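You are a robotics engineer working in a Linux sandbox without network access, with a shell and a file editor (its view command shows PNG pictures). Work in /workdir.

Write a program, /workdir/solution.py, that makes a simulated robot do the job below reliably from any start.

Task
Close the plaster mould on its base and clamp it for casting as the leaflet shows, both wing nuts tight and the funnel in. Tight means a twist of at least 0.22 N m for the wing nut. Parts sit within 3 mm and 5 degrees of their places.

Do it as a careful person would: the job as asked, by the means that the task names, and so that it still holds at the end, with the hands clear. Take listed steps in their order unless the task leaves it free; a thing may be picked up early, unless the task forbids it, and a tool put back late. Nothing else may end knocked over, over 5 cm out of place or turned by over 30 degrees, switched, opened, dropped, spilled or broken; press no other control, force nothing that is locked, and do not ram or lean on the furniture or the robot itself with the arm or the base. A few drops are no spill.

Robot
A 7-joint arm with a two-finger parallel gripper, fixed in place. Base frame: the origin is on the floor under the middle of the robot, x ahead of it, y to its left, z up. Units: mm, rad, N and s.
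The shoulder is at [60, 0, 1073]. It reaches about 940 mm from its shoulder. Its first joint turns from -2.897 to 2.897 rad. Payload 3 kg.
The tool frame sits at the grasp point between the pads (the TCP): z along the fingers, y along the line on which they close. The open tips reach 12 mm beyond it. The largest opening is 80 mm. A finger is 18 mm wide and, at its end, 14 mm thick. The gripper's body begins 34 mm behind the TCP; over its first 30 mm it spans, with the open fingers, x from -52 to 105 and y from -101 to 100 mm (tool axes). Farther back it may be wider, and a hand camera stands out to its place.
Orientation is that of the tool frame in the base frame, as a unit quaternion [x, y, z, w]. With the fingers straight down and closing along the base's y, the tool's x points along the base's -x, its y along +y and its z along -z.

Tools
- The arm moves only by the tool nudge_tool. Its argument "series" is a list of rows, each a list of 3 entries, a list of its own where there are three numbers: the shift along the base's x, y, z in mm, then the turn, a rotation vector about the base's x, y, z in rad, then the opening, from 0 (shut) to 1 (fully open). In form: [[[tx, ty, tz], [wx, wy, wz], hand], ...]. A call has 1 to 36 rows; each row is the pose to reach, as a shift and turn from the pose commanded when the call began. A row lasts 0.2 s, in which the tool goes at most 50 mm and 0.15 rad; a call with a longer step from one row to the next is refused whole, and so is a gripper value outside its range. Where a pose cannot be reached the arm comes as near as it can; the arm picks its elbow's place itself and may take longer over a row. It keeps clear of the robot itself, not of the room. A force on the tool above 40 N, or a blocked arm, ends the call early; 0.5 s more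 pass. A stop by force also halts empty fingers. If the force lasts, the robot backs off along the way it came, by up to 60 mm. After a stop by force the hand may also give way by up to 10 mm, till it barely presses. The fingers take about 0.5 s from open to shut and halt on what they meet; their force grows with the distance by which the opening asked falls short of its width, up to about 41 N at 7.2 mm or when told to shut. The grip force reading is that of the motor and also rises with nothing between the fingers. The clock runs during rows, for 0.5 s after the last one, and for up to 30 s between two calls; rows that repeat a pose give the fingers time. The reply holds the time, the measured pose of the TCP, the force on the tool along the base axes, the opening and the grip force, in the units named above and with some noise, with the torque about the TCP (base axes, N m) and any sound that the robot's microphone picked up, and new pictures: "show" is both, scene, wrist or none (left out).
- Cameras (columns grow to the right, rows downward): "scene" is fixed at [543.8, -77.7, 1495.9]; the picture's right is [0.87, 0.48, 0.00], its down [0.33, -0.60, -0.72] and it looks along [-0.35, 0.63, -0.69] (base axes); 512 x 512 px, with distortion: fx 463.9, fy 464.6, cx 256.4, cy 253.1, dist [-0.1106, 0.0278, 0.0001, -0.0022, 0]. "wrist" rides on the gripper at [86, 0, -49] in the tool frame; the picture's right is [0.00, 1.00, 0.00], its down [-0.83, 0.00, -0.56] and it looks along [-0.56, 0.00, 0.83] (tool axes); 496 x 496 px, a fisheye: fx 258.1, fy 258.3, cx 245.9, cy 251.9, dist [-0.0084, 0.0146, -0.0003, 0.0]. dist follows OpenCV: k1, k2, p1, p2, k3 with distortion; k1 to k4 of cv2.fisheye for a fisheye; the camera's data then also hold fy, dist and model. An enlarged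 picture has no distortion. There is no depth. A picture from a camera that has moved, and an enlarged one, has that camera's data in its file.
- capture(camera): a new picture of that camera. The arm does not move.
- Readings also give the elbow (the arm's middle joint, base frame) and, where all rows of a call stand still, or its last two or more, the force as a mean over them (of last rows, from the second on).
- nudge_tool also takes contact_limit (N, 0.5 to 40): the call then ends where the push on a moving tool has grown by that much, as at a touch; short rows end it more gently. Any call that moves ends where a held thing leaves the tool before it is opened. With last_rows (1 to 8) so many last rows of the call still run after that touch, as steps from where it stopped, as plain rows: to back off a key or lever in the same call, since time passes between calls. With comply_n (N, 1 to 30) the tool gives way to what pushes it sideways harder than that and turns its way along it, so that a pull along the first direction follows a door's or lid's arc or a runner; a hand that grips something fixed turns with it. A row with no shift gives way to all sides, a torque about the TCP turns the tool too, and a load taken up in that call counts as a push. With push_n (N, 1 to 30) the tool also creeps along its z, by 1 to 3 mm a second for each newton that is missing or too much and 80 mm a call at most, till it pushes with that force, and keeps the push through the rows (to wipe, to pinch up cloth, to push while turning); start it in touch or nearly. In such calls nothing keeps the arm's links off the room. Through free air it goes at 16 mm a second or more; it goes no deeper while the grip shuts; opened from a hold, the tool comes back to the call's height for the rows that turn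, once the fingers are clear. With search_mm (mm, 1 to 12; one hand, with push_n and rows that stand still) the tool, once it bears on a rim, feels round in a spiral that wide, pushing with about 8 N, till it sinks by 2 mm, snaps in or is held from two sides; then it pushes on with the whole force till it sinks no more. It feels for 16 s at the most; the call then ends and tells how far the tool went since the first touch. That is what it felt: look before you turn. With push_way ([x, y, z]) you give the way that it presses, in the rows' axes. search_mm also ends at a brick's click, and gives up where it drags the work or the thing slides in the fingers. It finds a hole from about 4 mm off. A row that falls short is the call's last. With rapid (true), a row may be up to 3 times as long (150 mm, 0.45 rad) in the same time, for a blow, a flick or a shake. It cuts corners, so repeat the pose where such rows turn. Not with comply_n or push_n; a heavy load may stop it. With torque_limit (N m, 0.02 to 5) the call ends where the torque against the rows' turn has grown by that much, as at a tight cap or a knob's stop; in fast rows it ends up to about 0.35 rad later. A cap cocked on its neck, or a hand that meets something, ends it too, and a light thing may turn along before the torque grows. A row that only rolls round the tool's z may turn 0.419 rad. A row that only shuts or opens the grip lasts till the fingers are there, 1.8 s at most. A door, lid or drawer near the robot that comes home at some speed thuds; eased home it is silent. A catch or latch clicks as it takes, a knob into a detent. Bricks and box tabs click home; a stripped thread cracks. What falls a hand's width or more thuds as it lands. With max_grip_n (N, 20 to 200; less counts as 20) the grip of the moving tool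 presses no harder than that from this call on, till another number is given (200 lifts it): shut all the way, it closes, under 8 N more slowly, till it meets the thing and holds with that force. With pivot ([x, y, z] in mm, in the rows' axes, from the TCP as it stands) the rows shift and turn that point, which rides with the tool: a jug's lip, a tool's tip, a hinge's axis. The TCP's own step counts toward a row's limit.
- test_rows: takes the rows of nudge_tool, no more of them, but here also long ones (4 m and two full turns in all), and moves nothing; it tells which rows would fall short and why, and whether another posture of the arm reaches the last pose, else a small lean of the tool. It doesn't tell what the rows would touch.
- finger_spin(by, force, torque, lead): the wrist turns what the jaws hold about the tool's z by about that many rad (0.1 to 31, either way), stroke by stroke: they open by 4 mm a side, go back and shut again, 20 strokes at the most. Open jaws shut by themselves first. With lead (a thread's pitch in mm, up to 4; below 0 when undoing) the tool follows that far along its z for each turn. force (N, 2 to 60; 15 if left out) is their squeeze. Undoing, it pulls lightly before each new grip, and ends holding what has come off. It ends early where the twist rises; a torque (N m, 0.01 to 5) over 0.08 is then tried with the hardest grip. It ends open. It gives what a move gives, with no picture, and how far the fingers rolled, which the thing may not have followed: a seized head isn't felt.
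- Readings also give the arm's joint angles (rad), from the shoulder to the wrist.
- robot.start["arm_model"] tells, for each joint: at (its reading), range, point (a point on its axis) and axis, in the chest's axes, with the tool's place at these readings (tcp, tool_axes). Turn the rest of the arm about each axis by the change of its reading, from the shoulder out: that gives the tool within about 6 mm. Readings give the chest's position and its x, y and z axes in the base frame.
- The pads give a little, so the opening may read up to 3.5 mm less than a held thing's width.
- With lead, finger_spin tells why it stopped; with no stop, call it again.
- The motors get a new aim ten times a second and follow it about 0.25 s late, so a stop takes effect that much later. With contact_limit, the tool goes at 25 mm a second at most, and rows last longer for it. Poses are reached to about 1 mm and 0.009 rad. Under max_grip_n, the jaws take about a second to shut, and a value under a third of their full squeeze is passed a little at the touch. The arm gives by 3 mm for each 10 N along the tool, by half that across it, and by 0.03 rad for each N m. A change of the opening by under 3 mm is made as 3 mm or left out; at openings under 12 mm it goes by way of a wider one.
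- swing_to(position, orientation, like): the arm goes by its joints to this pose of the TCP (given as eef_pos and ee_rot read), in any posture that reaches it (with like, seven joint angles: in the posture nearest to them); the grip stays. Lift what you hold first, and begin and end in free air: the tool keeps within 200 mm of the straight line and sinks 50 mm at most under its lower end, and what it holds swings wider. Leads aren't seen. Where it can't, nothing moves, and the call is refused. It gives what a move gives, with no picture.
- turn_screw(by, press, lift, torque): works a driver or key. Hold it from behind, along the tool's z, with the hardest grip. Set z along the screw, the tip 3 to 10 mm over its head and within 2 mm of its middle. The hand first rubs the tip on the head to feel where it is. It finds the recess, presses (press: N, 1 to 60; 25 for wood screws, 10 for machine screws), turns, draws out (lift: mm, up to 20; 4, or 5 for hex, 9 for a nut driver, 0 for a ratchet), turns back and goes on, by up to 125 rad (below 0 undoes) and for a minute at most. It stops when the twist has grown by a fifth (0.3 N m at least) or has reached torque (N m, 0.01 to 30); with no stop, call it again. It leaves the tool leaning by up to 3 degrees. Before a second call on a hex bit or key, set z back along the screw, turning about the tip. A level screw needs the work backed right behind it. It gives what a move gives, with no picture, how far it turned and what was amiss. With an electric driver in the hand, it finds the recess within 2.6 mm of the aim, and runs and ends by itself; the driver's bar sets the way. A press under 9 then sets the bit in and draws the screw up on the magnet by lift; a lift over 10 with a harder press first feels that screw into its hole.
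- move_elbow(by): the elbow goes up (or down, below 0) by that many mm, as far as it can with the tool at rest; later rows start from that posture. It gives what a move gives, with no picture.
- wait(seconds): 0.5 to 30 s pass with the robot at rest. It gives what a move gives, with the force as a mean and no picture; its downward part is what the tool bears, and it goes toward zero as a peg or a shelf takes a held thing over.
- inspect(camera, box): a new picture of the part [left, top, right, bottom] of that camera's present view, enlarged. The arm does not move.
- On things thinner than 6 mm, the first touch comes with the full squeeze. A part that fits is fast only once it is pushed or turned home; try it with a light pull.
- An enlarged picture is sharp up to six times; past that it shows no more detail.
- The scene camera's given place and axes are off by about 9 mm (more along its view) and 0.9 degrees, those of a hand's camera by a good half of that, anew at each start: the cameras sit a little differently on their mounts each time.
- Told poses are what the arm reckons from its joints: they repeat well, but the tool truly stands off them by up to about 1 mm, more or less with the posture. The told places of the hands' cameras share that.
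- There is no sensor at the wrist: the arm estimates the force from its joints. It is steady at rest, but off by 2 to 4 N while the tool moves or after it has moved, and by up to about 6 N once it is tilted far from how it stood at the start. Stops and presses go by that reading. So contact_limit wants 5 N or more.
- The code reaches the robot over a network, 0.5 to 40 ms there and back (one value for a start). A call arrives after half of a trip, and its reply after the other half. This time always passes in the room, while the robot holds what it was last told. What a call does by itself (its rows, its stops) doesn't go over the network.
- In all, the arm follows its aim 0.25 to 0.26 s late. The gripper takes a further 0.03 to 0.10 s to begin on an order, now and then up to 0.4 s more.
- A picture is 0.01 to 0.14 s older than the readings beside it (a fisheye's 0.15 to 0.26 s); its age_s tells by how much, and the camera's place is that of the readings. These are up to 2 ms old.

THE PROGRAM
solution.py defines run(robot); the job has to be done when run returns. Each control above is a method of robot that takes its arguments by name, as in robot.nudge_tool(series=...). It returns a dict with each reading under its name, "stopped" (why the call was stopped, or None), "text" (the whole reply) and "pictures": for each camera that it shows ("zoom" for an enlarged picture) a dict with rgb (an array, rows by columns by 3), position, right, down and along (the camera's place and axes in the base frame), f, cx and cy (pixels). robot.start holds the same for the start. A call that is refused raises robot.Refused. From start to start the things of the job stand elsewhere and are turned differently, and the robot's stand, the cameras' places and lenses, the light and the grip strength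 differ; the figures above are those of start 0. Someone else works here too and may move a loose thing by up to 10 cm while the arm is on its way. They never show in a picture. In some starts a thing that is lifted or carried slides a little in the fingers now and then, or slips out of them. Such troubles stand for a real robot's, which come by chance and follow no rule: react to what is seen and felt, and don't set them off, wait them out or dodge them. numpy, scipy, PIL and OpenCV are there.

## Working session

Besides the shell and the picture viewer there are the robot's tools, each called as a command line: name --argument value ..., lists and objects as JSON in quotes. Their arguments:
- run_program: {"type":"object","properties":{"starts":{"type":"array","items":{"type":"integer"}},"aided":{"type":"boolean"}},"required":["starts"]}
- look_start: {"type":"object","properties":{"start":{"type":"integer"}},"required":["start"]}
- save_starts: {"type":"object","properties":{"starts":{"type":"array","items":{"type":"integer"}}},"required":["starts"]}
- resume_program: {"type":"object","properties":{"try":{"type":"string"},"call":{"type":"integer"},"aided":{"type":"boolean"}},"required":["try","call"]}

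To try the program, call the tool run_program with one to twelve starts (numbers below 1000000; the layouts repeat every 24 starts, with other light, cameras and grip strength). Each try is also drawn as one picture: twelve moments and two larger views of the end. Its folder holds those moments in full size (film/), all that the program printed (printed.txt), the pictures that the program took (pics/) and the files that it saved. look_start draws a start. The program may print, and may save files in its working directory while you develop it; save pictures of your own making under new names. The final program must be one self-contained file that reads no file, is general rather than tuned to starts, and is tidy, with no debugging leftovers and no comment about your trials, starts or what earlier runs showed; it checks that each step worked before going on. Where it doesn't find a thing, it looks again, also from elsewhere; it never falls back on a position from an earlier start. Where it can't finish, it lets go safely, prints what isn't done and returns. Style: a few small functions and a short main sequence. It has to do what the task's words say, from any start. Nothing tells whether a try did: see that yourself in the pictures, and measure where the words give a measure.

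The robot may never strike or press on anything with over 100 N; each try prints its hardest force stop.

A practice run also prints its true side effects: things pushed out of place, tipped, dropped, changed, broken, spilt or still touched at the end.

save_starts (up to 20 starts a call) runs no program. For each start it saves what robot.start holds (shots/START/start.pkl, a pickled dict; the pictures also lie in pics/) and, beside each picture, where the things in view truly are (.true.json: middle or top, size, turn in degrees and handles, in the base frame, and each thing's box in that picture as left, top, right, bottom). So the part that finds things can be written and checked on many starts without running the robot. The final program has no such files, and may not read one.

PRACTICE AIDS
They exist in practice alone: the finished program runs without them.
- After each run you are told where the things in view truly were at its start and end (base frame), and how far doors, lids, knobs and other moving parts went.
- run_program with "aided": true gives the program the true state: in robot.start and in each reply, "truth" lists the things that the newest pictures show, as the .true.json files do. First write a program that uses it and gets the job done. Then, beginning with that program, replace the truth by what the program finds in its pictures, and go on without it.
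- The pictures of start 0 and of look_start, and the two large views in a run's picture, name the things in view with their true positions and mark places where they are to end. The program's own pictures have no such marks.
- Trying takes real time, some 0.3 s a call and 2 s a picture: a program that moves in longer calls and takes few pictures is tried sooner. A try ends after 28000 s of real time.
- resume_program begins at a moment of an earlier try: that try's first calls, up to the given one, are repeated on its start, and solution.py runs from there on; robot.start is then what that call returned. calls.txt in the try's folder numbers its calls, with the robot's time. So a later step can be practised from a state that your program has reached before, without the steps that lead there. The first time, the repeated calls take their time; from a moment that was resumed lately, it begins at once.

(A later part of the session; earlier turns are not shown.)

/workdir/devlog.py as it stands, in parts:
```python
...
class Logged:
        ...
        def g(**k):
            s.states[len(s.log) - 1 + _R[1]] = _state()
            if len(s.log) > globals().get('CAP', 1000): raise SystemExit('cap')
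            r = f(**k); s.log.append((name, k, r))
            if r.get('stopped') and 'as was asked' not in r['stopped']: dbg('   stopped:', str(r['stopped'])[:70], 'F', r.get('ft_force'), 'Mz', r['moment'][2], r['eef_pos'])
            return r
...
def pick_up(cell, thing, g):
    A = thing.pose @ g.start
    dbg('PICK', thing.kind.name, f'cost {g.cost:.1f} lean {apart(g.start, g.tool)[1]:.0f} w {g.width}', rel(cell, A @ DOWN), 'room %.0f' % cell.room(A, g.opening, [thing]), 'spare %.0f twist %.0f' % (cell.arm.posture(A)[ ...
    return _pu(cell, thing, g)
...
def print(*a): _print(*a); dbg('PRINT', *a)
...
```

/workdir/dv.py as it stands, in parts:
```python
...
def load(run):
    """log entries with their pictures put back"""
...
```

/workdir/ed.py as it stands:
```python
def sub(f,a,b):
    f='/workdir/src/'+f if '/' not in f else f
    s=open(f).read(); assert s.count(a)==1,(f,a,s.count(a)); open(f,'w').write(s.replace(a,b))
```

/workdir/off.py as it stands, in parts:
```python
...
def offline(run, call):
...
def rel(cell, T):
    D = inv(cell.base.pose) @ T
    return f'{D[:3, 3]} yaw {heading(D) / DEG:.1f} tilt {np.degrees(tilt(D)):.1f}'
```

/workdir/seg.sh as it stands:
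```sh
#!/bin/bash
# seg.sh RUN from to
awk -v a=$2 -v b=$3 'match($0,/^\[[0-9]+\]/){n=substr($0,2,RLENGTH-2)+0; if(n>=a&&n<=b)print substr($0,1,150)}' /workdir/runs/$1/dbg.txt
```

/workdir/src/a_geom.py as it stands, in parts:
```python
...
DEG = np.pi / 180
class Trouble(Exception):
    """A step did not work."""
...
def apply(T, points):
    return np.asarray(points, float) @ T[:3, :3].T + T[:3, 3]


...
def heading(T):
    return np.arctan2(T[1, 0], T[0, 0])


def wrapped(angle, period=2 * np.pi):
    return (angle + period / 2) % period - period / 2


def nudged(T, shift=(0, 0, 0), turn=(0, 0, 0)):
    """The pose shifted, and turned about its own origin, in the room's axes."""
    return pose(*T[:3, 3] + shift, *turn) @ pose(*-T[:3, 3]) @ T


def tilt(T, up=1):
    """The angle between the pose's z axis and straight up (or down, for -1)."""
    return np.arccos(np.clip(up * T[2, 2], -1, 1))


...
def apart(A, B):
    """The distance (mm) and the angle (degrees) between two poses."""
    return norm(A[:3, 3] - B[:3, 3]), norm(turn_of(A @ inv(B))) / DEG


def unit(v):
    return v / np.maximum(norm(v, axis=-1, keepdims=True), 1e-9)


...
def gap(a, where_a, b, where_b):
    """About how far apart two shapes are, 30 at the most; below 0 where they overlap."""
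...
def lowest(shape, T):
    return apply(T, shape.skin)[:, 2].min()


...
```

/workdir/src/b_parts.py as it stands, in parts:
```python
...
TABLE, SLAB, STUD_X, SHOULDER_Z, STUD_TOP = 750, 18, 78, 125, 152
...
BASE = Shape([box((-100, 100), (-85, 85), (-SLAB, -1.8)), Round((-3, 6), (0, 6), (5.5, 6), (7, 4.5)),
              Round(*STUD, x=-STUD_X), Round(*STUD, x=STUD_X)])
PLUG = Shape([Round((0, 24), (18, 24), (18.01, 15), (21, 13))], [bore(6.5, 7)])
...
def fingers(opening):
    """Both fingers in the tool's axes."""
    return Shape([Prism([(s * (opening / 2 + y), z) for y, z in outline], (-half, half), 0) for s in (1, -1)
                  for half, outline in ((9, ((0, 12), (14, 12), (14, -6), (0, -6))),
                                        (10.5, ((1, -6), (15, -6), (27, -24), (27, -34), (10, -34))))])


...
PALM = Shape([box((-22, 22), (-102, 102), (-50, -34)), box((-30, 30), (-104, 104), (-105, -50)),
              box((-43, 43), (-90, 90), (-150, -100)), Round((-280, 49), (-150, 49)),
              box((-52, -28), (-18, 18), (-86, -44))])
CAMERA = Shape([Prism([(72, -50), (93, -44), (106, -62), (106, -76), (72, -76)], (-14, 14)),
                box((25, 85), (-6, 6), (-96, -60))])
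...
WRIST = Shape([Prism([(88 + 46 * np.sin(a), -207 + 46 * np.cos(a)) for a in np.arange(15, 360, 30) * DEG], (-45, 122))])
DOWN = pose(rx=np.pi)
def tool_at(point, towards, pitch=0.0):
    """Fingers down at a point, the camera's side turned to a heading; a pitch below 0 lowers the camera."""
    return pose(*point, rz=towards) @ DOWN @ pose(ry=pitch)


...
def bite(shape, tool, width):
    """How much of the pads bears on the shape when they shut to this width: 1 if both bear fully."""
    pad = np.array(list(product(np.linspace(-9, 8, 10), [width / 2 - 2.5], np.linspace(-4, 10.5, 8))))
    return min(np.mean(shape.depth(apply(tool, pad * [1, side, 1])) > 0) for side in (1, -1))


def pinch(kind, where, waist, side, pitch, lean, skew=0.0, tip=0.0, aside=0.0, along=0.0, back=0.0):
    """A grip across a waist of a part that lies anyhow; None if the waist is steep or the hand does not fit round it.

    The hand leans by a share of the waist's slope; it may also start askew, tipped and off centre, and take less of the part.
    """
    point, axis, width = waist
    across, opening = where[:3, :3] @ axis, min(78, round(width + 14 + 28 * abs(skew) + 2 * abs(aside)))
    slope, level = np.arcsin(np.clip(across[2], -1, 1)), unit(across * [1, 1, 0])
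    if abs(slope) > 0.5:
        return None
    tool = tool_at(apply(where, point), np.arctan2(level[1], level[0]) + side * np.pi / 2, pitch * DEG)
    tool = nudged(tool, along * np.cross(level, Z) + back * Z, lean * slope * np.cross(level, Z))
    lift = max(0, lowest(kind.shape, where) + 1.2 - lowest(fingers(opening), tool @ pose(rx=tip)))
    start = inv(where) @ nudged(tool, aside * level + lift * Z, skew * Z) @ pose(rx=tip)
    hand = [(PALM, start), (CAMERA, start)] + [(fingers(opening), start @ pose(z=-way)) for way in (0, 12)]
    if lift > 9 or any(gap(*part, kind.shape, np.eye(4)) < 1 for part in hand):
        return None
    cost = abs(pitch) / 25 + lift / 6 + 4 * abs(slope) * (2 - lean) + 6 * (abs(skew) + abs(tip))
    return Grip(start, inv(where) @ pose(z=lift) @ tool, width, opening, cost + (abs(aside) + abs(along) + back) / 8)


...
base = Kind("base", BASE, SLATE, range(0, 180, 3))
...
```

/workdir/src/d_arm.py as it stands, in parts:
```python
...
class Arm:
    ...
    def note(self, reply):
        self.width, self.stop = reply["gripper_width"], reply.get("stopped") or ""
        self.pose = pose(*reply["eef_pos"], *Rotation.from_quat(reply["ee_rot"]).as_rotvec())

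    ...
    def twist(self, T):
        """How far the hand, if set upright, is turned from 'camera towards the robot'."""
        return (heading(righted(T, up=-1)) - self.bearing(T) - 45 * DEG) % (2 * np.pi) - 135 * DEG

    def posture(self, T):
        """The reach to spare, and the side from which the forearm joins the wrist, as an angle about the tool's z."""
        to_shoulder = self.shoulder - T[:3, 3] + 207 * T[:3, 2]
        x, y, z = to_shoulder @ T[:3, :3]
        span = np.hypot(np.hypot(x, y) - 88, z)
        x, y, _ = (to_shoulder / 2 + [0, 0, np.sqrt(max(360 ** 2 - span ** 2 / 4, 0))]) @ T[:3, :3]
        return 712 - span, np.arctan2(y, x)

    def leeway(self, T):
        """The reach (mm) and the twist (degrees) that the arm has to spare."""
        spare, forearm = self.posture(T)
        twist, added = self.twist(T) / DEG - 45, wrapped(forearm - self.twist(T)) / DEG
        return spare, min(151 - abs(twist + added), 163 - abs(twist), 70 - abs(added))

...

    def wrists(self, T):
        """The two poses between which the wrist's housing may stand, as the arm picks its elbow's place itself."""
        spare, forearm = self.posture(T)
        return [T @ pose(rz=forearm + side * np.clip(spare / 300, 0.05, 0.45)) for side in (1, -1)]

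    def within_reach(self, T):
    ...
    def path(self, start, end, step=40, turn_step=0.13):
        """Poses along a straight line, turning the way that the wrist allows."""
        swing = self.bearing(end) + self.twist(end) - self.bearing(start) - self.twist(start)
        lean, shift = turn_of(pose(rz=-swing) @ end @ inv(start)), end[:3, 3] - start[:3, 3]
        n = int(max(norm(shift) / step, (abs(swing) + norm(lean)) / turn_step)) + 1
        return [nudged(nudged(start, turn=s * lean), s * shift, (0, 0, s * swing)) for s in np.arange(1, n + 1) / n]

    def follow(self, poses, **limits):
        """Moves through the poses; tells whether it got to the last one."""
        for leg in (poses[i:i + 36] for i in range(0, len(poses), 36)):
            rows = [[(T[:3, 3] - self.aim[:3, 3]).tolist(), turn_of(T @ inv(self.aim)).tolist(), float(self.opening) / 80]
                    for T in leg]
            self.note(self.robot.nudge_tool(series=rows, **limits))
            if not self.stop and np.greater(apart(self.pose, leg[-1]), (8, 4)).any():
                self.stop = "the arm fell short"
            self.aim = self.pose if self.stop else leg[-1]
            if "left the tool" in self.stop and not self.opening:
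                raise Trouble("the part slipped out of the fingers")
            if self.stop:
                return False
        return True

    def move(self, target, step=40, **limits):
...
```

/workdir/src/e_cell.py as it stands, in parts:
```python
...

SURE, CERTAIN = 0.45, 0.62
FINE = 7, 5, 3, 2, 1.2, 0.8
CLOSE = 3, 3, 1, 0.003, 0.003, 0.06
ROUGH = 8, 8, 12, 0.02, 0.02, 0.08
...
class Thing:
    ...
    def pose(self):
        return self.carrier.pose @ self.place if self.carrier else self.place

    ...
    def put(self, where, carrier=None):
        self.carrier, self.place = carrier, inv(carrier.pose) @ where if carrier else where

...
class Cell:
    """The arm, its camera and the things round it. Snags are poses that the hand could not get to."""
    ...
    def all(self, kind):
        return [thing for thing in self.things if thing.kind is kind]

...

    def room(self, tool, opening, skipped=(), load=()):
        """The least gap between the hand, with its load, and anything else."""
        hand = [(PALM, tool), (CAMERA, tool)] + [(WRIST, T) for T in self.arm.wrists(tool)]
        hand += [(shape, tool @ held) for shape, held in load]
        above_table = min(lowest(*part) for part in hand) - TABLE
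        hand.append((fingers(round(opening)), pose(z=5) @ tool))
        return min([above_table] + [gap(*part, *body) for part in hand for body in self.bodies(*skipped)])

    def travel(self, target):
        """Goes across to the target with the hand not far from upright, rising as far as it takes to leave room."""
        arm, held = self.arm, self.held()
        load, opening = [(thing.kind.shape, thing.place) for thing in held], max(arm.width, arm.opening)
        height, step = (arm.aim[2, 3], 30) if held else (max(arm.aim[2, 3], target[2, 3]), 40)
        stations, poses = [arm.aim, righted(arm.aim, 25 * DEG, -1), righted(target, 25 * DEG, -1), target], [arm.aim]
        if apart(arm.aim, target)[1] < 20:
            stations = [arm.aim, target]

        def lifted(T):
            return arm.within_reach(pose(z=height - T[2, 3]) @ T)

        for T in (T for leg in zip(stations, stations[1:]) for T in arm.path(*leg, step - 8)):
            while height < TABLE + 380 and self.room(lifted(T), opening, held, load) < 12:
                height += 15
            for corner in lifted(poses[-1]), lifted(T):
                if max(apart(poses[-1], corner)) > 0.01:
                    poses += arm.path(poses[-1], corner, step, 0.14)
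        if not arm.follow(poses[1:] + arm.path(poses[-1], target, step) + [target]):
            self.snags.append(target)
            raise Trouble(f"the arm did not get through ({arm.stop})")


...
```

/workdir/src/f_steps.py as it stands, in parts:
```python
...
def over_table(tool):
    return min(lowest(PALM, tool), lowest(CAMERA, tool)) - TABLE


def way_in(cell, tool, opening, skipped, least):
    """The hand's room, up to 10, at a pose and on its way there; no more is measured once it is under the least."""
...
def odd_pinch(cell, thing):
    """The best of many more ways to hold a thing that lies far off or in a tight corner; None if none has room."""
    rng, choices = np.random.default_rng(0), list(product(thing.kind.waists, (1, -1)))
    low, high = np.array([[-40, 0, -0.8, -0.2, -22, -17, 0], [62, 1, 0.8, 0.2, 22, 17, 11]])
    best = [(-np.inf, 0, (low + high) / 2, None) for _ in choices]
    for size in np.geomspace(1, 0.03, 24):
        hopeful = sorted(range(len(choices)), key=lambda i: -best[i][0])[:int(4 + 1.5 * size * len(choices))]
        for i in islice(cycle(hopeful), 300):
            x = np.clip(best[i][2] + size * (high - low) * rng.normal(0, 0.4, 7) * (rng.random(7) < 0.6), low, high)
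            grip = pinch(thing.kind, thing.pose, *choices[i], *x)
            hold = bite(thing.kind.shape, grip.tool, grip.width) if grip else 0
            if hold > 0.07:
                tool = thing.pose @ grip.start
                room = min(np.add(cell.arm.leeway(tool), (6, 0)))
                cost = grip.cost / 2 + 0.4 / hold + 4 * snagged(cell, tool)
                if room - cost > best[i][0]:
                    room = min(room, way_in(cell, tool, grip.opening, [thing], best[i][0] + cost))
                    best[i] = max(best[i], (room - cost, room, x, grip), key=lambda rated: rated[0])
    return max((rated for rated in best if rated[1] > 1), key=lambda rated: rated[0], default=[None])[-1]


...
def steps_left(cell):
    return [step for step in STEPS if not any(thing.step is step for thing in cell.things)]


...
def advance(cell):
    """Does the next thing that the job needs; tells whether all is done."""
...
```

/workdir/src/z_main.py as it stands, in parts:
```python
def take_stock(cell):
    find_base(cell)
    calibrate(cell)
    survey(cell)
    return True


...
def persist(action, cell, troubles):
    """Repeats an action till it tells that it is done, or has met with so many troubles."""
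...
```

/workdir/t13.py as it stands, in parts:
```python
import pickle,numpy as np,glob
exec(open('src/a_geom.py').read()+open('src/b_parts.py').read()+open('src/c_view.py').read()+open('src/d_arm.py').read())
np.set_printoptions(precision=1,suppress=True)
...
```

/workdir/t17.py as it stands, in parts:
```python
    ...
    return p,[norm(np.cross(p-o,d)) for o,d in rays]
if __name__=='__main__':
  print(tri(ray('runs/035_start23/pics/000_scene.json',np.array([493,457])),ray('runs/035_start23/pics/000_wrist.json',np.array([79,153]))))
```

View /workdir/runs/035_start21/film.png

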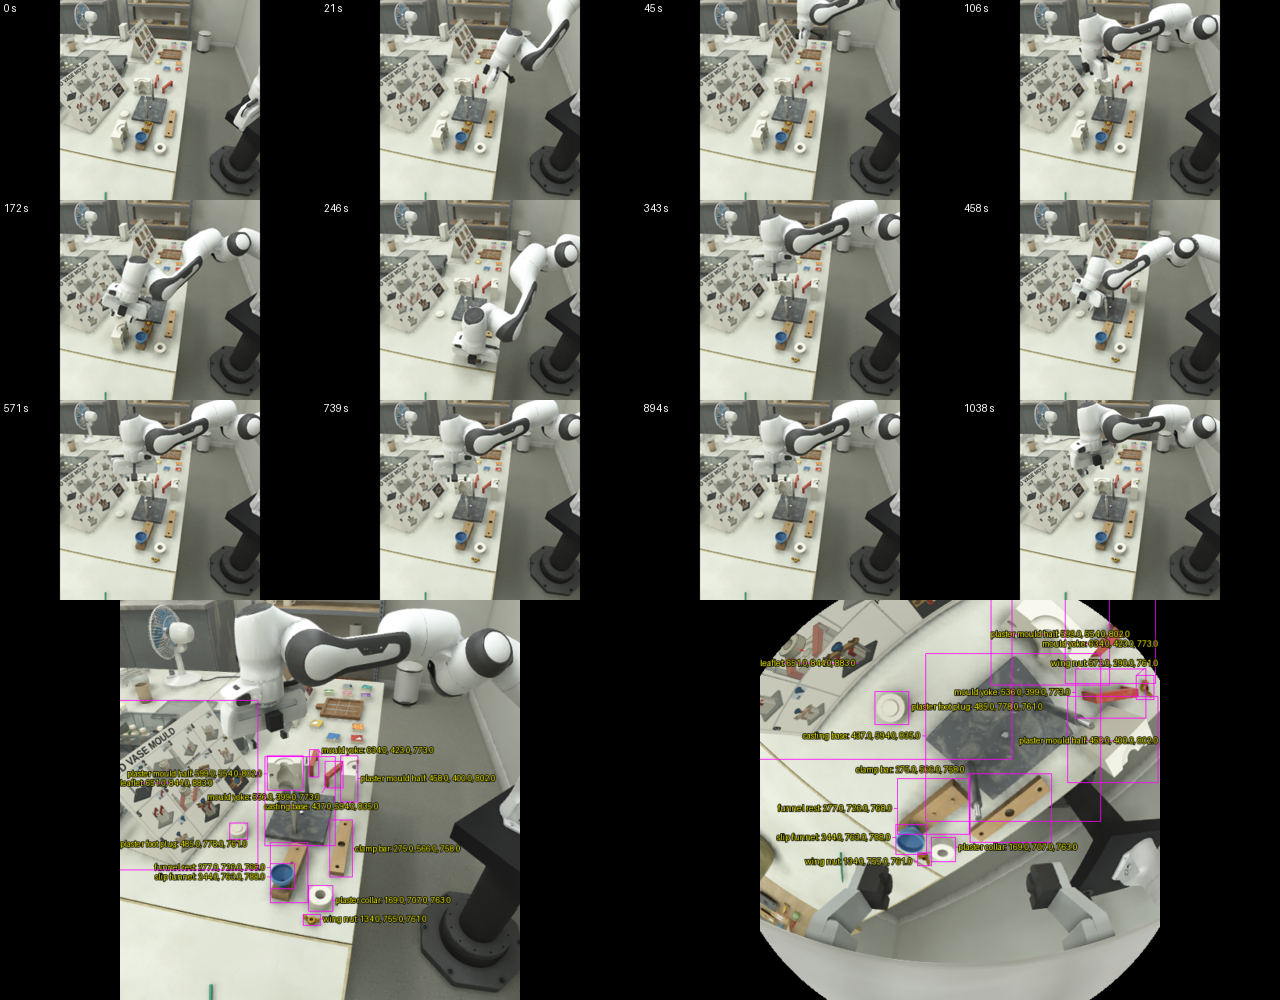

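```bash
cd /workdir && cat t16.py; cat > /tmp/e.py <<'E'
from ed import sub
sub('b_parts.py','''    lift = max(0, lowest(kind.shape, where) + 1.2 - lowest(fingers(opening), tool @ pose(rx=tip)))
    start = inv(where) @ nudged(tool, aside * level + lift * Z, skew * Z) @ pose(rx=tip)
''','''    lift = max(0, lowest(kind.shape, where) + 1.2 - lowest(fingers(opening), tool @ pose(rx=tip)))
    start = inv(where) @ pose(*middle, rz=skew) @ pose(*aside * level + lift * Z - middle) @ tool @ pose(rx=tip)
''')
sub('b_parts.py','''    slope, level = np.arcsin(np.clip(across[2], -1, 1)), unit(across * [1, 1, 0])
''','''    slope, level, middle = np.arcsin(np.clip(across[2], -1, 1)), unit(across * [1, 1, 0]), apply(where, point)
''')
sub('b_parts.py','tool = tool_at(apply(where, point), np','tool = tool_at(middle, np')
sub('b_parts.py','[width / 2 - 2.5]','[width / 2 - 1]')
E
PYTHONPATH=. python3 /tmp/e.py
cat > t18.py <<'E'
exec(open('off.py').read())
import time
def show(c,t,g):
    if not g: print('none'); return
    A=t.pose@g.start; o=apply(inv(g.start),t.kind.shape.middle)
    print(f'cost {g.cost:.1f} skew {apart(g.start,g.tool)[1]:.0f}',rel(c,A@DOWN),'middle in tool',o,'room %.1f'%way_in(c,A,g.opening,[t],-50),'leeway',np.round(c.arm.leeway(A)),'bite %.2f'%bite(t.kind.shape,g.tool,g.width),'twist %.0f'%(c.arm.twist(A)/DEG),'open',g.opening)
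if __name__=='__main__':
    c=offline('035_start21',19); t=c.all(plug)[0]; t.put(c.base.pose@pose(-73.2,135.3,-18))
    print(apply(inv(c.base.pose),c.arm.shoulder))
    t0=time.time(); show(c,t,odd_pinch(c,t)); print(time.time()-t0)
E
python3 t18.py
```

```text
from off import *
import time
c=offline('031_start16',19); th=c.all(plug)[0]
for k in range(2):
    t=time.time(); g=odd_pinch(c,th); print(time.time()-t)
    if g: T=th.pose@g.start; print(rel(c,T@DOWN),'lean',apart(g.start,g.tool),g.opening,g.cost,'room',way_in(c,T,g.opening,[th],-50),c.arm.leeway(T),bite(PLUG,g.tool,48),bite(PLUG,g.start,48))
    c.things.remove(c.all(half)[0])
[ 161.3 -687.3  304.9]
cost 6.0 skew 12 [-58.3 131.    6. ] yaw 77.8 tilt 28.7 middle in tool [ -5.1 -13.   15.1] room 5.4 leeway [22. 44.] bite 0.26 twist 155 open 78
54.325103521347046
```

```bash
cd /workdir && cat > t19.py <<'E'
exec(open('t18.py').read().split("if __name__")[0])
c=offline('035_start21',19); t=c.all(plug)[0]; t.put(c.base.pose@pose(-73.2,135.3,-18))
def parts(tool,opening):
    out={}
    for n,(s,T) in zip(['palm','cam','w1','w2','fing'],[(PALM,tool),(CAMERA,tool)]+[(WRIST,T) for T in c.arm.wrists(tool)]+[(fingers(opening),pose(z=5)@tool)]):
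        g=min((gap(s,T,o.kind.shape,o.pose),o.kind.name) for o in c.things if o is not t); out[n]=(round(g[0]),g[1][:4])
    return {k:v for k,v in out.items() if v[0]<15}
R=[]
for a in range(0,180,5):
  for side in (1,-1):
    for pitch in range(-40,63,4):
      for tip in (-.15,0,.15):
        for back in (0,4):
          w=((0,0,13),(np.cos(a*DEG),np.sin(a*DEG),0),48)
          tool=tool_at(apply(t.pose,w[0]),a*DEG+heading(t.pose)+side*np.pi/2,pitch*DEG)@pose(rx=tip)
          if min(c.arm.leeway(tool))<-12: continue
          for along in (0,-6,6):
            g=pinch(plug,t.pose,w,side,pitch,1,0,tip,0,along,back)
            if not g: continue
            A=t.pose@g.start; lw=c.arm.leeway(A)
            if min(lw)<-3: continue
            r=c.room(A,g.opening,[t]) 
            if r>2: R.append((min(r,lw[0]+6,lw[1]),bite(PLUG,g.tool,48),a,side,pitch,tip,back,along,g))
R.sort(key=lambda r:-r[0])
print(len(R))
for r in R[:14]: print(np.round(r[:8],2),parts(t.pose@r[8].start,62)); show(c,t,r[8])
E
time python3 t19.py
```

```text
2
[ 3.2  0.3  0.   1.  28.   0.1  0.   6. ] {'palm': (3, 'base'), 'w1': (3, 'base'), 'w2': (7, 'base')}
cost 4.2 skew 9 [-73.2 129.3   3.7] yaw 90.0 tilt 29.2 middle in tool [ 0.   1.9 12.6] room -1.4 leeway [21. 29.] bite 0.26 twist 166 open 62
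[ 3.2  0.3  0.   1.  28.   0.1  4.   6. ] {'palm': (3, 'base'), 'w1': (3, 'base'), 'w2': (7, 'base')}
cost 4.1 skew 9 [-73.2 129.3   3.7] yaw 90.0 tilt 29.2 middle in tool [ 0.   1.9 12.6] room -1.4 leeway [21. 29.] bite 0.26 twist 166 open 62
real	0m41.406s
user	0m41.470s
sys	0m0.091s
```

```bash
cd /workdir && ./seg.sh 035_start21 60 400 | grep -v "fit \|grasp" | head -40; python3 - <<'E'
import pickle
L=pickle.load(open('/workdir/runs/035_start21/log.pkl','rb'))
for i,(n,k,r) in enumerate(L):
    if r.get('stopped'): print(i,r['eef_pos'],r['ee_rot'],r['ft_force'],r['moment'],r['joint angles'],[l for l in r['text'].split('\n') if 'stopped' in l or 'leant' in l])
E
```

```text
[63] PUT wing nut [-320. -100.  -18.] yaw -94.0 tilt 0.0 tool [-320. -100.    3.] yaw -4.0 tilt 0.0 room 9
[71] PICK wing nut cost 1.5 lean 0 w 40 [-185.3  -22.2   34.6] yaw -3.3 tilt 12.0 room 10 spare 24 twist 59
[78] PUT wing nut [ 320. -120.  -18.] yaw 86.7 tilt 0.0 tool [ 320.  -120.     4.6] yaw 176.7 tilt 12.0 room 13
[87] PRINT Trouble: there is no way to take the plug.
[93] ANYHOW plug 3 reach 160 score 0.79 next 0.65 [-78.5 160.5 -20. ] yaw 0.0 tilt 0.1 25s 
[99] ANYHOW plug 3 reach 33 score 0.81 next 0.64 [-78.  159.9 -18.8] yaw 44.8 tilt 0.6 11s 
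[99] PICK plug cost 9.9 lean 35 w 48 [-67.6 140.    4.9] yaw -14.3 tilt 32.6 room 3 spare -3 twist 58
[100]    stopped: stopped in row 19: the arm was blocked; the commanded pose is now the  F [2.4, 0.6, -0.7] Mz 0.09 [483.0, 737.6, 828.7]
[100] PRINT Trouble: the arm did not get through (stopped in row 19: the arm was blocked; the commanded pose is now the measured one).
[100] PICK plug cost 10.1 lean 38 w 48 [-68.2 139.9   5.7] yaw -18.9 tilt 30.3 room 1 spare -5 twist 54
[101]    stopped: stopped in row 3: the arm was blocked (hand on something outside); the F [2.8, -0.3, -0.5] Mz -0.09 [482.7, 739.3, 820.6]
[101] PRINT Trouble: the arm did not get through (stopped in row 3: the arm was blocked (hand on something outside); the commanded pose is now the mea
[101] PRINT Trouble: there is no way to take the plug.
[107] ANYHOW plug 3 reach 160 score 0.79 next 0.58 [-78.3 160.6 -20.7] yaw 0.0 tilt 0.3 15s 
[113] ANYHOW plug 3 reach 33 score 0.78 next 0.62 [-77.8 159.8 -18.7] yaw 44.8 tilt 0.6 12s 
[113] PRINT Trouble: there is no way to take the plug.
[119] ANYHOW plug 3 reach 160 score 0.73 next 0.52 [-78.  160.3 -19.8] yaw 0.0 tilt 0.7 14s 
[125] ANYHOW plug 3 reach 33 score 0.77 next 0.63 [-78.4 159.9 -18.1] yaw 44.8 tilt 0.4 10s 
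[125] PICK plug cost 8.5 lean 16 w 48 [-70.  138.8   6.7] yaw 172.6 tilt 33.0 room 2 spare -4 twist -116
[130]    stopped: stopped in row 4: the arm was blocked; the commanded pose is now the m F [1.7, -0.1, -0.6] Mz -0.16 [481.4, 742.4, 795.4]
[134] PRINT Trouble: the plug was not taken up.
[140] ANYHOW plug 3 reach 160 score 0.77 next 0.63 [-87.9 163.7 -20.2] yaw 0.0 tilt 0.5 15s 
[146] ANYHOW plug 3 reach 33 score 0.89 next 0.70 [-87.6 163.1 -18.4] yaw -95.3 tilt 0.5 10s 
[146] PRINT Trouble: there is no way to take the plug.
[152] ANYHOW plug 3 reach 160 score 0.75 next 0.62 [-88.  163.6 -20. ] yaw 0.0 tilt 0.4 17s 
[158] ANYHOW plug 3 reach 33 score 0.88 next 0.70 [-87.8 163.  -18.6] yaw 44.8 tilt 0.3 9s 
[158] PRINT Trouble: there is no way to take the plug.
[164] ANYHOW plug 3 reach 160 score 0.76 next 0.60 [-88.1 163.7 -20.3] yaw 0.0 tilt 0.4 16s 
[170] ANYHOW plug 3 reach 33 score 0.65 next 0.53 [-87.1 162.5 -17.7] yaw 44.8 tilt 1.1 9s 
[170] PRINT Trouble: there is no way to take the plug.
[176] ANYHOW plug 3 reach 160 score 0.81 next 0.66 [-87.8 163.6 -20.6] yaw 0.0 tilt 0.3 13s 
[182] ANYHOW plug 3 reach 33 score 0.73 next 0.58 [-87.5 163.  -18. ] yaw 44.8 tilt 0.7 6s 
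[182] PRINT Trouble: there is no way to take the plug.
[188] ANYHOW plug 3 reach 160 score 0.72 next 0.58 [-87.9 163.6 -19.9] yaw 0.0 tilt 0.4 14s 
[194] ANYHOW plug 3 reach 33 score 0.75 next 0.59 [-87.5 162.8 -17.7] yaw -75.2 tilt 0.7 7s 
[194] PRINT Trouble: there is no way to take the plug.
[195] PRINT Not done: foot plug, rear half, front half, first yoke, second yoke, collar, clamp bar, first wing nut, second wing nut, funnel
[195] cpu 926
52 [476.9, 388.6, 843.3] [0.93, -0.35, -0.101, -0.047] [0.9, 0.0, -3.2] [0.02, 0.07, 0.03] [-0.297, 0.782, 1.007, 2.098, -0.661, 0.726, -1.319] ["stopped in row 9: the force on the tool changed by as much as was asked; the commanded pose now lies on the row's line, as far along as the tool got"]
67 [133.1, 756.5, 770.3] [0.91, -0.414, -0.001, -0.002] [1.3, 1.0, 2.1] [-0.07, 0.13, 0.08] [1.051, 1.236, 0.703, 1.112, -0.785, 1.042, -0.501] ["stopped in row 12: the force on the tool changed by as much as was asked; the commanded pose now lies on the row's line, as far along as the tool got"]
83 [572.0, 291.1, 771.7] [0.405, 0.908, 0.042, -0.094] [1.2, 0.6, 0.4] [-0.11, 0.14, 0.0] [0.202, 0.66, 0.279, 2.002, 0.051, 0.56, 1.227] ["stopped in row 11: the force on the tool changed by as much as was asked; the commanded pose now lies on the row's line, as far along as the tool got"]
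100 [483.0, 737.6, 828.7] [0.824, -0.494, -0.194, -0.199] [2.4, 0.6, -0.7] [-0.17, 0.2, 0.09] [0.562, 1.386, 0.874, 0.934, -0.555, 0.7, -1.014] ['the wrist leant on something, up to 12 N', 'stopped in row 19: the arm was blocked; the commanded pose is now the measured one']
101 [482.7, 739.3, 820.6] [0.812, -0.522, -0.185, -0.185] [2.8, -0.3, -0.5] [-0.11, 0.24, -0.09] [0.6, 1.396, 0.841, 0.885, -0.55, 0.723, -0.946] ['the wrist leant on something, up to 15 N', 'stopped in row 3: the arm was blocked (hand on something outside); the commanded pose is now the measured one']
130 [481.4, 742.4, 795.4] [0.443, 0.85, 0.206, -0.198] [1.7, -0.1, -0.6] [-0.01, 0.21, -0.16] [0.752, 1.365, 0.529, 0.819, -0.024, 0.682, 1.766] ['the wrist leant on something, up to 21 N', 'stopped in row 4: the arm was blocked; the commanded pose is now the measured one']
```

```bash
cd /workdir && cat > t20.py <<'E'
exec(open('off.py').read())
L=pickle.load(open('runs/035_start21/log.pkl','rb')); M=L[0][2]['arm_model']
def fk(q,chest):
    T=np.eye(4); P=[];A=[]
    for at,p,a,qi in zip(M['at'],M['point'],M['axis'],q):
        P.append(apply(T,p)+chest); A.append(T[:3,:3]@a); T=T@pose(*p,*np.multiply(a,qi-at))@pose(*-np.array(p,float))
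    return np.array(P),np.array(A)
c=offline('035_start21',99); arm=c.arm
for i in (20,23,24,100,101,126,129,130):
    r=L[i][2]; P,A=fk(r['joint angles'],np.array(r['chest position'])); arm.note(r); T=arm.pose
    x,y,_=apply(inv(T),P[4]); true=np.arctan2(y,x); W=T@pose(rz=true)
    B=c.base.pose; stud=apply(B,(-78,0,152))
    print(i,rel(c,T@DOWN),'forearm true %.0f est %.0f spare %.0f'%(true/DEG,arm.posture(T)[1]/DEG,arm.posture(T)[0]),'stud in wrist',apply(inv(W),stud)-[88,0,-207],'gap true %.0f'%gap(WRIST,W,BASE,B),[round(gap(WRIST,w,BASE,B)) for w in arm.wrists(T)],'palm %.0f'%gap(PALM,T,BASE,B), 'along forearm %.0f'%((stud-P[4])@-A[4]),'off %.0f'%norm(np.cross(stud-P[4],A[4])))
E
python3 t20.py
```

```text
20 [-56.1 113.4  50.2] yaw 75.9 tilt 26.1 forearm true 124 est 151 spare 44 stud in wrist [-69.   65.3  68.9] gap true 17 [28, 28] palm 15 along forearm -96 off 67
23 [-55.  115.9  21.9] yaw 75.9 tilt 26.5 forearm true 125 est 152 spare 37 stud in wrist [-79.4  60.8  42.3] gap true 3 [13, 24] palm 9 along forearm -79 off 74
24 [-57.6 123.    7.3] yaw 75.7 tilt 26.5 forearm true 127 est 152 spare 27 stud in wrist [-76.7  60.9  26.2] gap true 1 [6, 14] palm 9 along forearm -64 off 78
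100 [-58.4 133.9  60.7] yaw -14.5 tilt 32.3 forearm true 58 est 78 spare 14 stud in wrist [ -5.3  92.6 100.9] gap true -4 [30, 25] palm 12 along forearm -80 off 111
101 [-59.8 134.9  52.6] yaw -18.8 tilt 30.3 forearm true 54 est 72 spare 10 stud in wrist [-6.3 92.2 91.8] gap true -2 [30, 25] palm 12 along forearm -72 off 108
126 [-52.4 101.4 185.1] yaw -169.3 tilt 23.1 forearm true -94 est -87 spare 9 stud in wrist [  9.9  35.6 241.2] gap true 30 [30, 30] palm 30 along forearm -96 off 225Traceback (most recent call last):
  File "/workdir/t20.py", line 10, in <module>
    r=L[i][2]; P,A=fk(r['joint angles'],np.array(r['chest position'])); arm.note(r); T=arm.pose
                      ~^^^^^^^^^^^^^^^^
KeyError: 'joint angles'
```

```bash
cd /workdir && cat > t21.py <<'E'
exec(open('off.py').read())
import glob
def FK(M):
  def fk(q,chest):
    T=np.eye(4); P=[];A=[]
    for at,p,a,qi in zip(M['at'],M['point'],M['axis'],q):
        P.append(apply(T,p)+chest); A.append(T[:3,:3]@a); T=T@pose(*p,*np.multiply(a,qi-at))@pose(*-np.array(p,float))
    return np.array(P),np.array(A)
  return fk
def swing(P):
    d=unit(P[4]-P[1]); e=P[3]-P[1]; e-=d*(e@d); up=unit(Z-d*d[2]); return np.arctan2(e@np.cross(d,up),e@up)/DEG
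if __name__=='__main__':
 for f in sorted(glob.glob('runs/03[15]*/log.pkl')):
    L=pickle.load(open(f,'rb')); fk=FK(L[0][2]['arm_model'])
    class R: start=L[0][2]
    arm=Arm(R); S=[];E=[]
    for n,k,r in L:
        if 'joint angles' not in r: continue
        P,A=fk(r['joint angles'],np.array(r['chest position'])); arm.note(r); T=arm.pose
        x,y,_=apply(inv(T),P[4]); S.append(swing(P)); E.append(wrapped(np.arctan2(y,x)-arm.posture(T)[1])/DEG)
    S=np.array(S); print(f[5:16],'swing',S[np.linspace(0,len(S)-1,14).astype(int)].round().astype(int),'err',np.percentile(E,[0,5,50,95,100]).round())
E
python3 t21.py
```

```text
031_start12 swing [ 0 21 11  7 22 14 31  1 18  6 10 -4  3  5] err [-30. -19.  -5.   2.   5.]
031_start13 swing [-19  12  21  17  11  23  36   6   4  24   2  -7  -5  -3] err [-23. -19.  -8.   5.  16.]
031_start14 swing [-16  -2   3  -1  -8  -3 -18  -7 -24 -11 -50 -39 -37 -26] err [-15.  -2.  12.  37.  40.]
031_start15 swing [  0  10   6  -2   6  15  -3   9 -11 -10 -18  -5 -28 -10] err [-25. -15.   0.  18.  23.]
031_start16 swing [ 0 -3 -6  8 14 13 -2  0 27 28 23 25 17 41] err [-15. -13.  -7.   2.   3.]
031_start17 swing [  0   2   1  -5   5  -4  -8  -1 -19 -16  -8 -46 -43 -15] err [-17.  -9.   5.  29.  34.]
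035_start18 swing [ -3  11  30  14  14  34   4   0  12  12  -7 -15 -17  -9] err [-59. -19.  -7.  10.  14.]
035_start19 swing [  0   4 -18  -8   6  -4   5 -24  -4 -39 -11 -40 -20 -49] err [-6. -4.  8. 24. 30.]
035_start20 swing [ -2 -11   1  -3  -4   2  -3  -8 -18 -12 -14 -49 -25 -21] err [-4. -0. 12. 33. 35.]
035_start21 swing [-14  17  24  41  36  38  10  18  32  29  16  18  20  43] err [-37. -33. -13.  -6.  14.]
035_start22 swing [  0 -25 -22 -20 -14 -10   4 -24 -28 -14 -37 -45 -34 -13] err [-7. -3.  9. 25. 28.]
035_start23 swing [ 0  0 -1 -1 -1 -1 -1 -1 -1 -1 -1 -1 -1 -1] err [0. 0. 1. 1. 1.]
```

```bash
cd /workdir && cat > /tmp/e.py <<'E'
from ed import sub
sub('d_arm.py','''    def wrists(self, T):
        """The two poses between which the wrist's housing may stand, as the arm picks its elbow's place itself."""
        spare, forearm = self.posture(T)
        return [T @ pose(rz=forearm + side * np.clip(spare / 300, 0.05, 0.45)) for side in (1, -1)]
''','''    def wrists(self, T, doubt):
        """The two poses between which the wrist's housing may stand, this angle to either side of 'elbow up'."""
        return [T @ pose(rz=self.posture(T)[1] + side * doubt) for side in (1, -1)]
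''')
sub('e_cell.py','''    def room(self, tool, opening, skipped=(), load=()):
        """The least gap between the hand, with its load, and anything else."""
        hand = [(PALM, tool), (CAMERA, tool)] + [(WRIST, T) for T in self.arm.wrists(tool)]
''','''    def room(self, tool, opening, skipped=(), load=(), doubt=0.07):
        """The least gap between the hand, with its load, and anything else."""
        hand = [(PALM, tool), (CAMERA, tool)] + [(WRIST, T) for T in self.arm.wrists(tool, doubt)]
''')
sub('f_steps.py','''            hold = bite(thing.kind.shape, grip.tool, grip.width) if grip else 0
''','''            hold = min(bite(thing.kind.shape, grip.tool @ pose(rx=tip), grip.width) for tip in (0, x[3])) if grip else 0
''')
E
PYTHONPATH=. python3 /tmp/e.py; python3 - <<'E'
import pickle,numpy as np
exec(open('/workdir/t21.py').read().split("if __name__")[0])
# how good is the elbow-up estimate when the swing is small?
rows=[]
for f in sorted(glob.glob('runs/03[15]*/log.pkl')):
    L=pickle.load(open(f,'rb')); fk=FK(L[0][2]['arm_model'])
    class R: start=L[0][2]
    arm=Arm(R)
    for n,k,r in L:
        if 'joint angles' not in r: continue
        P,A=fk(r['joint angles'],np.array(r['chest position'])); arm.note(r); T=arm.pose
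        x,y,_=apply(inv(T),P[4]); rows.append((swing(P),tilt(T,-1)/DEG,wrapped(np.arctan2(y,x)-arm.posture(T)[1])/DEG,712-norm(P[4]-P[1])-arm.posture(T)[0],arm.posture(T)[0]))
R=np.array(rows)
for a,b in((0,5),(5,20),(20,30),(30,60)):
    m=(abs(R[:,0])<5)&(R[:,1]>=a)&(R[:,1]<b); print(a,b,m.sum(),np.percentile(R[m,2],[0,5,50,95,100]),np.percentile(R[m,3],[0,50,100]))
E
```

```text
0 5 667 [-5.  -3.6  0.   3.8 10.6] [-1.8 -0.1  0.8]
5 20 52 [-6.9 -6.5  0.6 19.6 24.1] [-27.   -1.5  -0.2]
20 30 39 [-11.8  -5.8   2.5  15.5  17.8] [-30.6  -4.3   0.1]
30 60 8 [-7.3 -7.2 -6.7 -6.  -5.9] [-1.9 -1.3 -0.8]
```

```bash
cd /workdir && cat > /tmp/e.py <<'E'
from ed import sub
sub('d_arm.py','''        """The reach to spare, and the side from which the forearm joins the wrist, as an angle about the tool's z."""
        to_shoulder = self.shoulder - T[:3, 3] + 207 * T[:3, 2]
        x, y, z = to_shoulder @ T[:3, :3]
        span = np.hypot(np.hypot(x, y) - 88, z)
        x, y, _ = (to_shoulder / 2 + [0, 0, np.sqrt(max(360 ** 2 - span ** 2 / 4, 0))]) @ T[:3, :3]
        return 712 - span, np.arctan2(y, x)
''','''        """With the elbow up: the reach to spare, and the angle about the tool's z at which the forearm joins the wrist."""
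        forearm = to_shoulder = (self.shoulder - T[:3, 3]) @ T[:3, :3] + 207 * Z
        for _ in range(3):
            chord = to_shoulder - 88 * unit(forearm * [1, 1, 0])
            span, chord = norm(chord), unit(chord)
            slope = np.arccos(min(1, (span ** 2 + 393 ** 2 - 327 ** 2) / (2 * 393 * span))) + 0.21
            forearm = np.cos(slope) * chord + np.sin(slope) * unit(T[2, :3] - chord * (T[2, :3] @ chord))
        return 712 - span, np.arctan2(forearm[1], forearm[0])
''')
E
PYTHONPATH=. python3 /tmp/e.py; python3 - <<'E'
import pickle,numpy as np
exec(open('/workdir/t21.py').read().split("if __name__")[0])
rows=[]
for f in sorted(glob.glob('runs/03[15]*/log.pkl')):
    L=pickle.load(open(f,'rb')); fk=FK(L[0][2]['arm_model'])
    class R: start=L[0][2]
    arm=Arm(R)
    for n,k,r in L:
        if 'joint angles' not in r: continue
        P,A=fk(r['joint angles'],np.array(r['chest position'])); arm.note(r); T=arm.pose
        x,y,_=apply(inv(T),P[4]); rows.append((swing(P),tilt(T,-1)/DEG,wrapped(np.arctan2(y,x)-arm.posture(T)[1])/DEG,712-norm(P[4]-P[1])-arm.posture(T)[0],arm.posture(T)[0]))
R=np.array(rows)
for a,b in((0,5),(5,20),(20,30),(30,60)):
    m=(abs(R[:,0])<5)&(R[:,1]>=a)&(R[:,1]<b); print(a,b,m.sum(),np.percentile(R[m,2],[0,5,50,95,100]),np.percentile(R[m,3],[0,50,100]))
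import timeit; print(timeit.timeit(lambda:arm.posture(T),number=1000))
E
python3 t18.py; python3 t19.py
```

```text
0 5 667 [-4.9 -3.6  0.   3.8 10.5] [-1.8 -0.1  0.8]
5 20 52 [-9.6 -8.   0.8  4.1  4.2] [-14.5  -0.6   3.7]
20 30 39 [-4.6 -3.3 -0.5  5.  11.1] [-7.9 -0.4  0.8]
30 60 8 [-0.8 -0.5  0.6  3.2  3.3] [-0.7 -0.5 -0.2]
0.06698144500114722
[ 161.3 -687.3  304.9]
cost 7.6 skew 30 [-59.2 131.6   3.3] yaw 88.4 tilt 27.4 middle in tool [ -2.  -13.5  11.9] room 3.4 leeway [18. 41.] bite 0.35 twist 164 open 78
34.756224632263184
2Traceback (most recent call last):
  File "/workdir/t19.py", line 26, in <module>
    for r in R[:14]: print(np.round(r[:8],2),parts(t.pose@r[8].start,62)); show(c,t,r[8])
                                             ~~~~~^^^^^^^^^^^^^^^^^^^^^^
  File "/workdir/t19.py", line 5, in parts
    for n,(s,T) in zip(['palm','cam','w1','w2','fing'],[(PALM,tool),(CAMERA,tool)]+[(WRIST,T) for T in c.arm.wrists(tool)]+[(fingers(opening),pose(z=5)@tool)]):
                                                                                                       ~~~~~~~~~~~~^^^^^^
TypeError: Arm.wrists() missing 1 required positional argument: 'doubt'
```

```bash
cd /workdir && cat > t19.py <<'E'
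exec(open('t18.py').read().split("if __name__")[0])
c=offline('035_start21',19); t=c.all(plug)[0]; t.put(c.base.pose@pose(-73.2,135.3,-18))
def parts(tool,opening):
    out={}
    for n,(s,T) in zip(['palm','cam','w1','w2','fing'],[(PALM,tool),(CAMERA,tool)]+[(WRIST,T) for T in c.arm.wrists(tool,0.07)]+[(fingers(opening),pose(z=5)@tool)]):
        g=min((gap(s,T,o.kind.shape,o.pose),o.kind.name) for o in c.things if o is not t); out[n]=(round(g[0]),g[1][:4])
    return {k:v for k,v in out.items() if v[0]<8}
w=((0,0,13),X,48)
for yaw in list(range(-150,-30,10))+list(range(30,151,10)):
    best=(-99,)
    for pitch in range(-44,63,4):
        tool=c.base.pose@tool_at((-73.2,135.3,-2),yaw*DEG,pitch*DEG); lw=c.arm.leeway(tool)
        if lw[0]<-12: continue
        r=min(way_in(c,tool,60,[t],-50),lw[0]+6,lw[1],over_table(tool))
        best=max(best,(round(r,1),pitch,np.round(lw).tolist(),str(parts(tool,60)),round(over_table(tool))))
    print(yaw,best)
E
python3 t19.py
```

```text
-150 (-99,)
-140 (-99,)
-130 (np.float64(-23.6), -44, [-10.0, 17.0], "{'palm': (-14, 'moul'), 'w1': (-16, 'base'), 'w2': (-23, 'base'), 'fing': (7, 'base')}", -17)
-120 (np.float64(-22.7), -32, [-6.0, 36.0], "{'palm': (-6, 'moul'), 'cam': (5, 'base'), 'w1': (-22, 'base'), 'w2': (-23, 'base')}", 4)
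-110 (np.float64(-11.8), -32, [3.0, 43.0], "{'palm': (-2, 'base'), 'cam': (-6, 'base'), 'w1': (-10, 'base'), 'w2': (-10, 'base')}", 4)
-100 (np.float64(-8.1), -28, [4.0, 52.0], "{'palm': (-2, 'base'), 'cam': (-5, 'base'), 'w1': (-8, 'base'), 'w2': (-5, 'base')}", 11)
-90 (np.float64(-10.6), -28, [9.0, 57.0], "{'palm': (-5, 'base'), 'cam': (-5, 'base'), 'w1': (-5, 'base'), 'w2': (-1, 'base')}", 11)
-80 (np.float64(-5.0), -28, [11.0, 64.0], "{'palm': (1, 'base'), 'cam': (-5, 'base'), 'w1': (-5, 'base'), 'w2': (0, 'base')}", 11)
-70 (np.float64(-7.7), -28, [11.0, 66.0], "{'cam': (-5, 'base'), 'w1': (-8, 'base'), 'w2': (-3, 'base')}", 11)
-60 (np.float64(-16.5), -28, [9.0, 58.0], "{'palm': (-1, 'base'), 'cam': (-5, 'base'), 'w1': (-16, 'base'), 'w2': (-10, 'base')}", 11)
-50 (np.float64(-17.5), -20, [-9.0, 63.0], "{'palm': (1, 'base'), 'w1': (-18, 'base'), 'w2': (-18, 'base')}", 26)
-40 (np.float64(-10.8), -40, [11.0, 26.0], "{'palm': (-4, 'base'), 'cam': (-8, 'base'), 'w1': (-9, 'base'), 'w2': (-11, 'base'), 'fing': (5, 'base')}", -10)
30 (-99,)
40 (-99,)
50 (np.float64(-23.6), 44, [-10.0, 37.0], "{'palm': (-14, 'moul'), 'w1': (-16, 'base'), 'w2': (-23, 'base'), 'fing': (7, 'base')}", 12)
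60 (np.float64(-22.7), 32, [-6.0, 46.0], "{'palm': (-6, 'moul'), 'w1': (-22, 'base'), 'w2': (-23, 'base')}", 26)
70 (np.float64(-11.8), 32, [3.0, 43.0], "{'palm': (-2, 'base'), 'w1': (-10, 'base'), 'w2': (-10, 'base')}", 26)
80 (np.float64(-8.1), 28, [4.0, 52.0], "{'palm': (-2, 'base'), 'w1': (-8, 'base'), 'w2': (-5, 'base')}", 30)
90 (np.float64(-4.6), 28, [9.0, 44.0], "{'palm': (-5, 'base'), 'w1': (-5, 'base'), 'w2': (-1, 'base')}", 30)
100 (np.float64(-4.8), 28, [11.0, 27.0], "{'palm': (1, 'base'), 'w1': (-5, 'base'), 'w2': (0, 'base')}", 30)
110 (np.float64(-7.7), 28, [11.0, 8.0], "{'w1': (-8, 'base'), 'w2': (-3, 'base')}", 30)
120 (np.float64(-16.5), 28, [9.0, -10.0], "{'palm': (-1, 'base'), 'w1': (-16, 'base'), 'w2': (-10, 'base')}", 30)
130 (np.float64(-17.5), 20, [-9.0, -15.0], "{'palm': (1, 'base'), 'w1': (-18, 'base'), 'w2': (-18, 'base')}", 40)
140 (np.float64(-31.6), 24, [-7.0, -32.0], "{'palm': (7, 'base'), 'w1': (-13, 'base'), 'w2': (-13, 'base'), 'fing': (7, 'base')}", 35)
150 (np.float64(-45.6), 28, [-9.0, -46.0], "{'w1': (-3, 'base'), 'w2': (-5, 'base'), 'fing': (6, 'base')}", 30)
```

```bash
cd /workdir && cat > /tmp/e.py <<'E'
from ed import sub
sub('d_arm.py','''            self.aim = self.pose if self.stop else leg[-1]
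            if "left the tool" in self.stop and not self.opening:
                raise Trouble("the part slipped out of the fingers")
            if self.stop:
                return False
        return True
''','''            if not self.arrived(leg[-1]):
                return False
        return True

    def arrived(self, aim):
        self.aim = self.pose if self.stop else aim
        if "left the tool" in self.stop and not self.opening:
            raise Trouble("the part slipped out of the fingers")
        return not self.stop

    def raise_elbow(self):
        self.note(self.robot.move_elbow(by=200))
        return self.arrived(self.aim)
''')
sub('e_cell.py','''        """Goes across to the target with the hand not far from upright, rising as far as it takes to leave room."""
''','''        """Goes across to the target with the hand not far from upright, rising as far as it takes to leave room.

        The elbow drifts on the way; it is raised again before the wrist comes down among the things.
        """
''')
sub('e_cell.py','self.room(lifted(T), opening, held, load) < 12','self.room(lifted(T), opening, held, load, DRIFT) < 12')
sub('e_cell.py','''        if not arm.follow(poses[1:] + arm.path(poses[-1], target, step) + [target]):
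''','''        across, down = poses[1:], arm.path(poses[-1], target, step) + [target]
        low = min(lowest(WRIST, T) for T in arm.wrists(target, DRIFT)) < TABLE + 280
        if not (arm.follow(across) and arm.raise_elbow() and arm.follow(down) if low else arm.follow(across + down)):
''')
sub('e_cell.py','''SURE, CERTAIN = 0.45, 0.62
''','''SURE, CERTAIN = 0.45, 0.62
DRIFT = 0.6
''')
sub('b_parts.py','min(78, round(width + 14','min(80, round(width + 14')
sub('b_parts.py','''    if lift > 9 or any(gap(*part, kind.shape, np.eye(4)) < 1 for part in hand):''','''    if lift > 9 or any(gap(*part, kind.shape, np.eye(4)) < 1 + abs(aside) / 12 for part in hand):''')
E
PYTHONPATH=. python3 /tmp/e.py; python3 t18.py; cat > x4.py <<'E'
CAP = 70
def trial(robot):
    cell = Cell(robot); take_stock(cell)
    persist(lambda cell: advance(cell) or len(steps_left(cell)) <= 9, cell, 2); print(len(steps_left(cell)), 'left')
E
./build.sh dev x4.py
```

```text
[ 161.3 -687.3  304.9]
cost 3.3 skew 0 [-68.3 131.2   4.6] yaw -29.9 tilt 27.2 middle in tool [-0.1 -1.  13.6] room 2.9 leeway [-3. 50.] bite 0.23 twist 44 open 64
33.19322347640991
1632 solution.py
```

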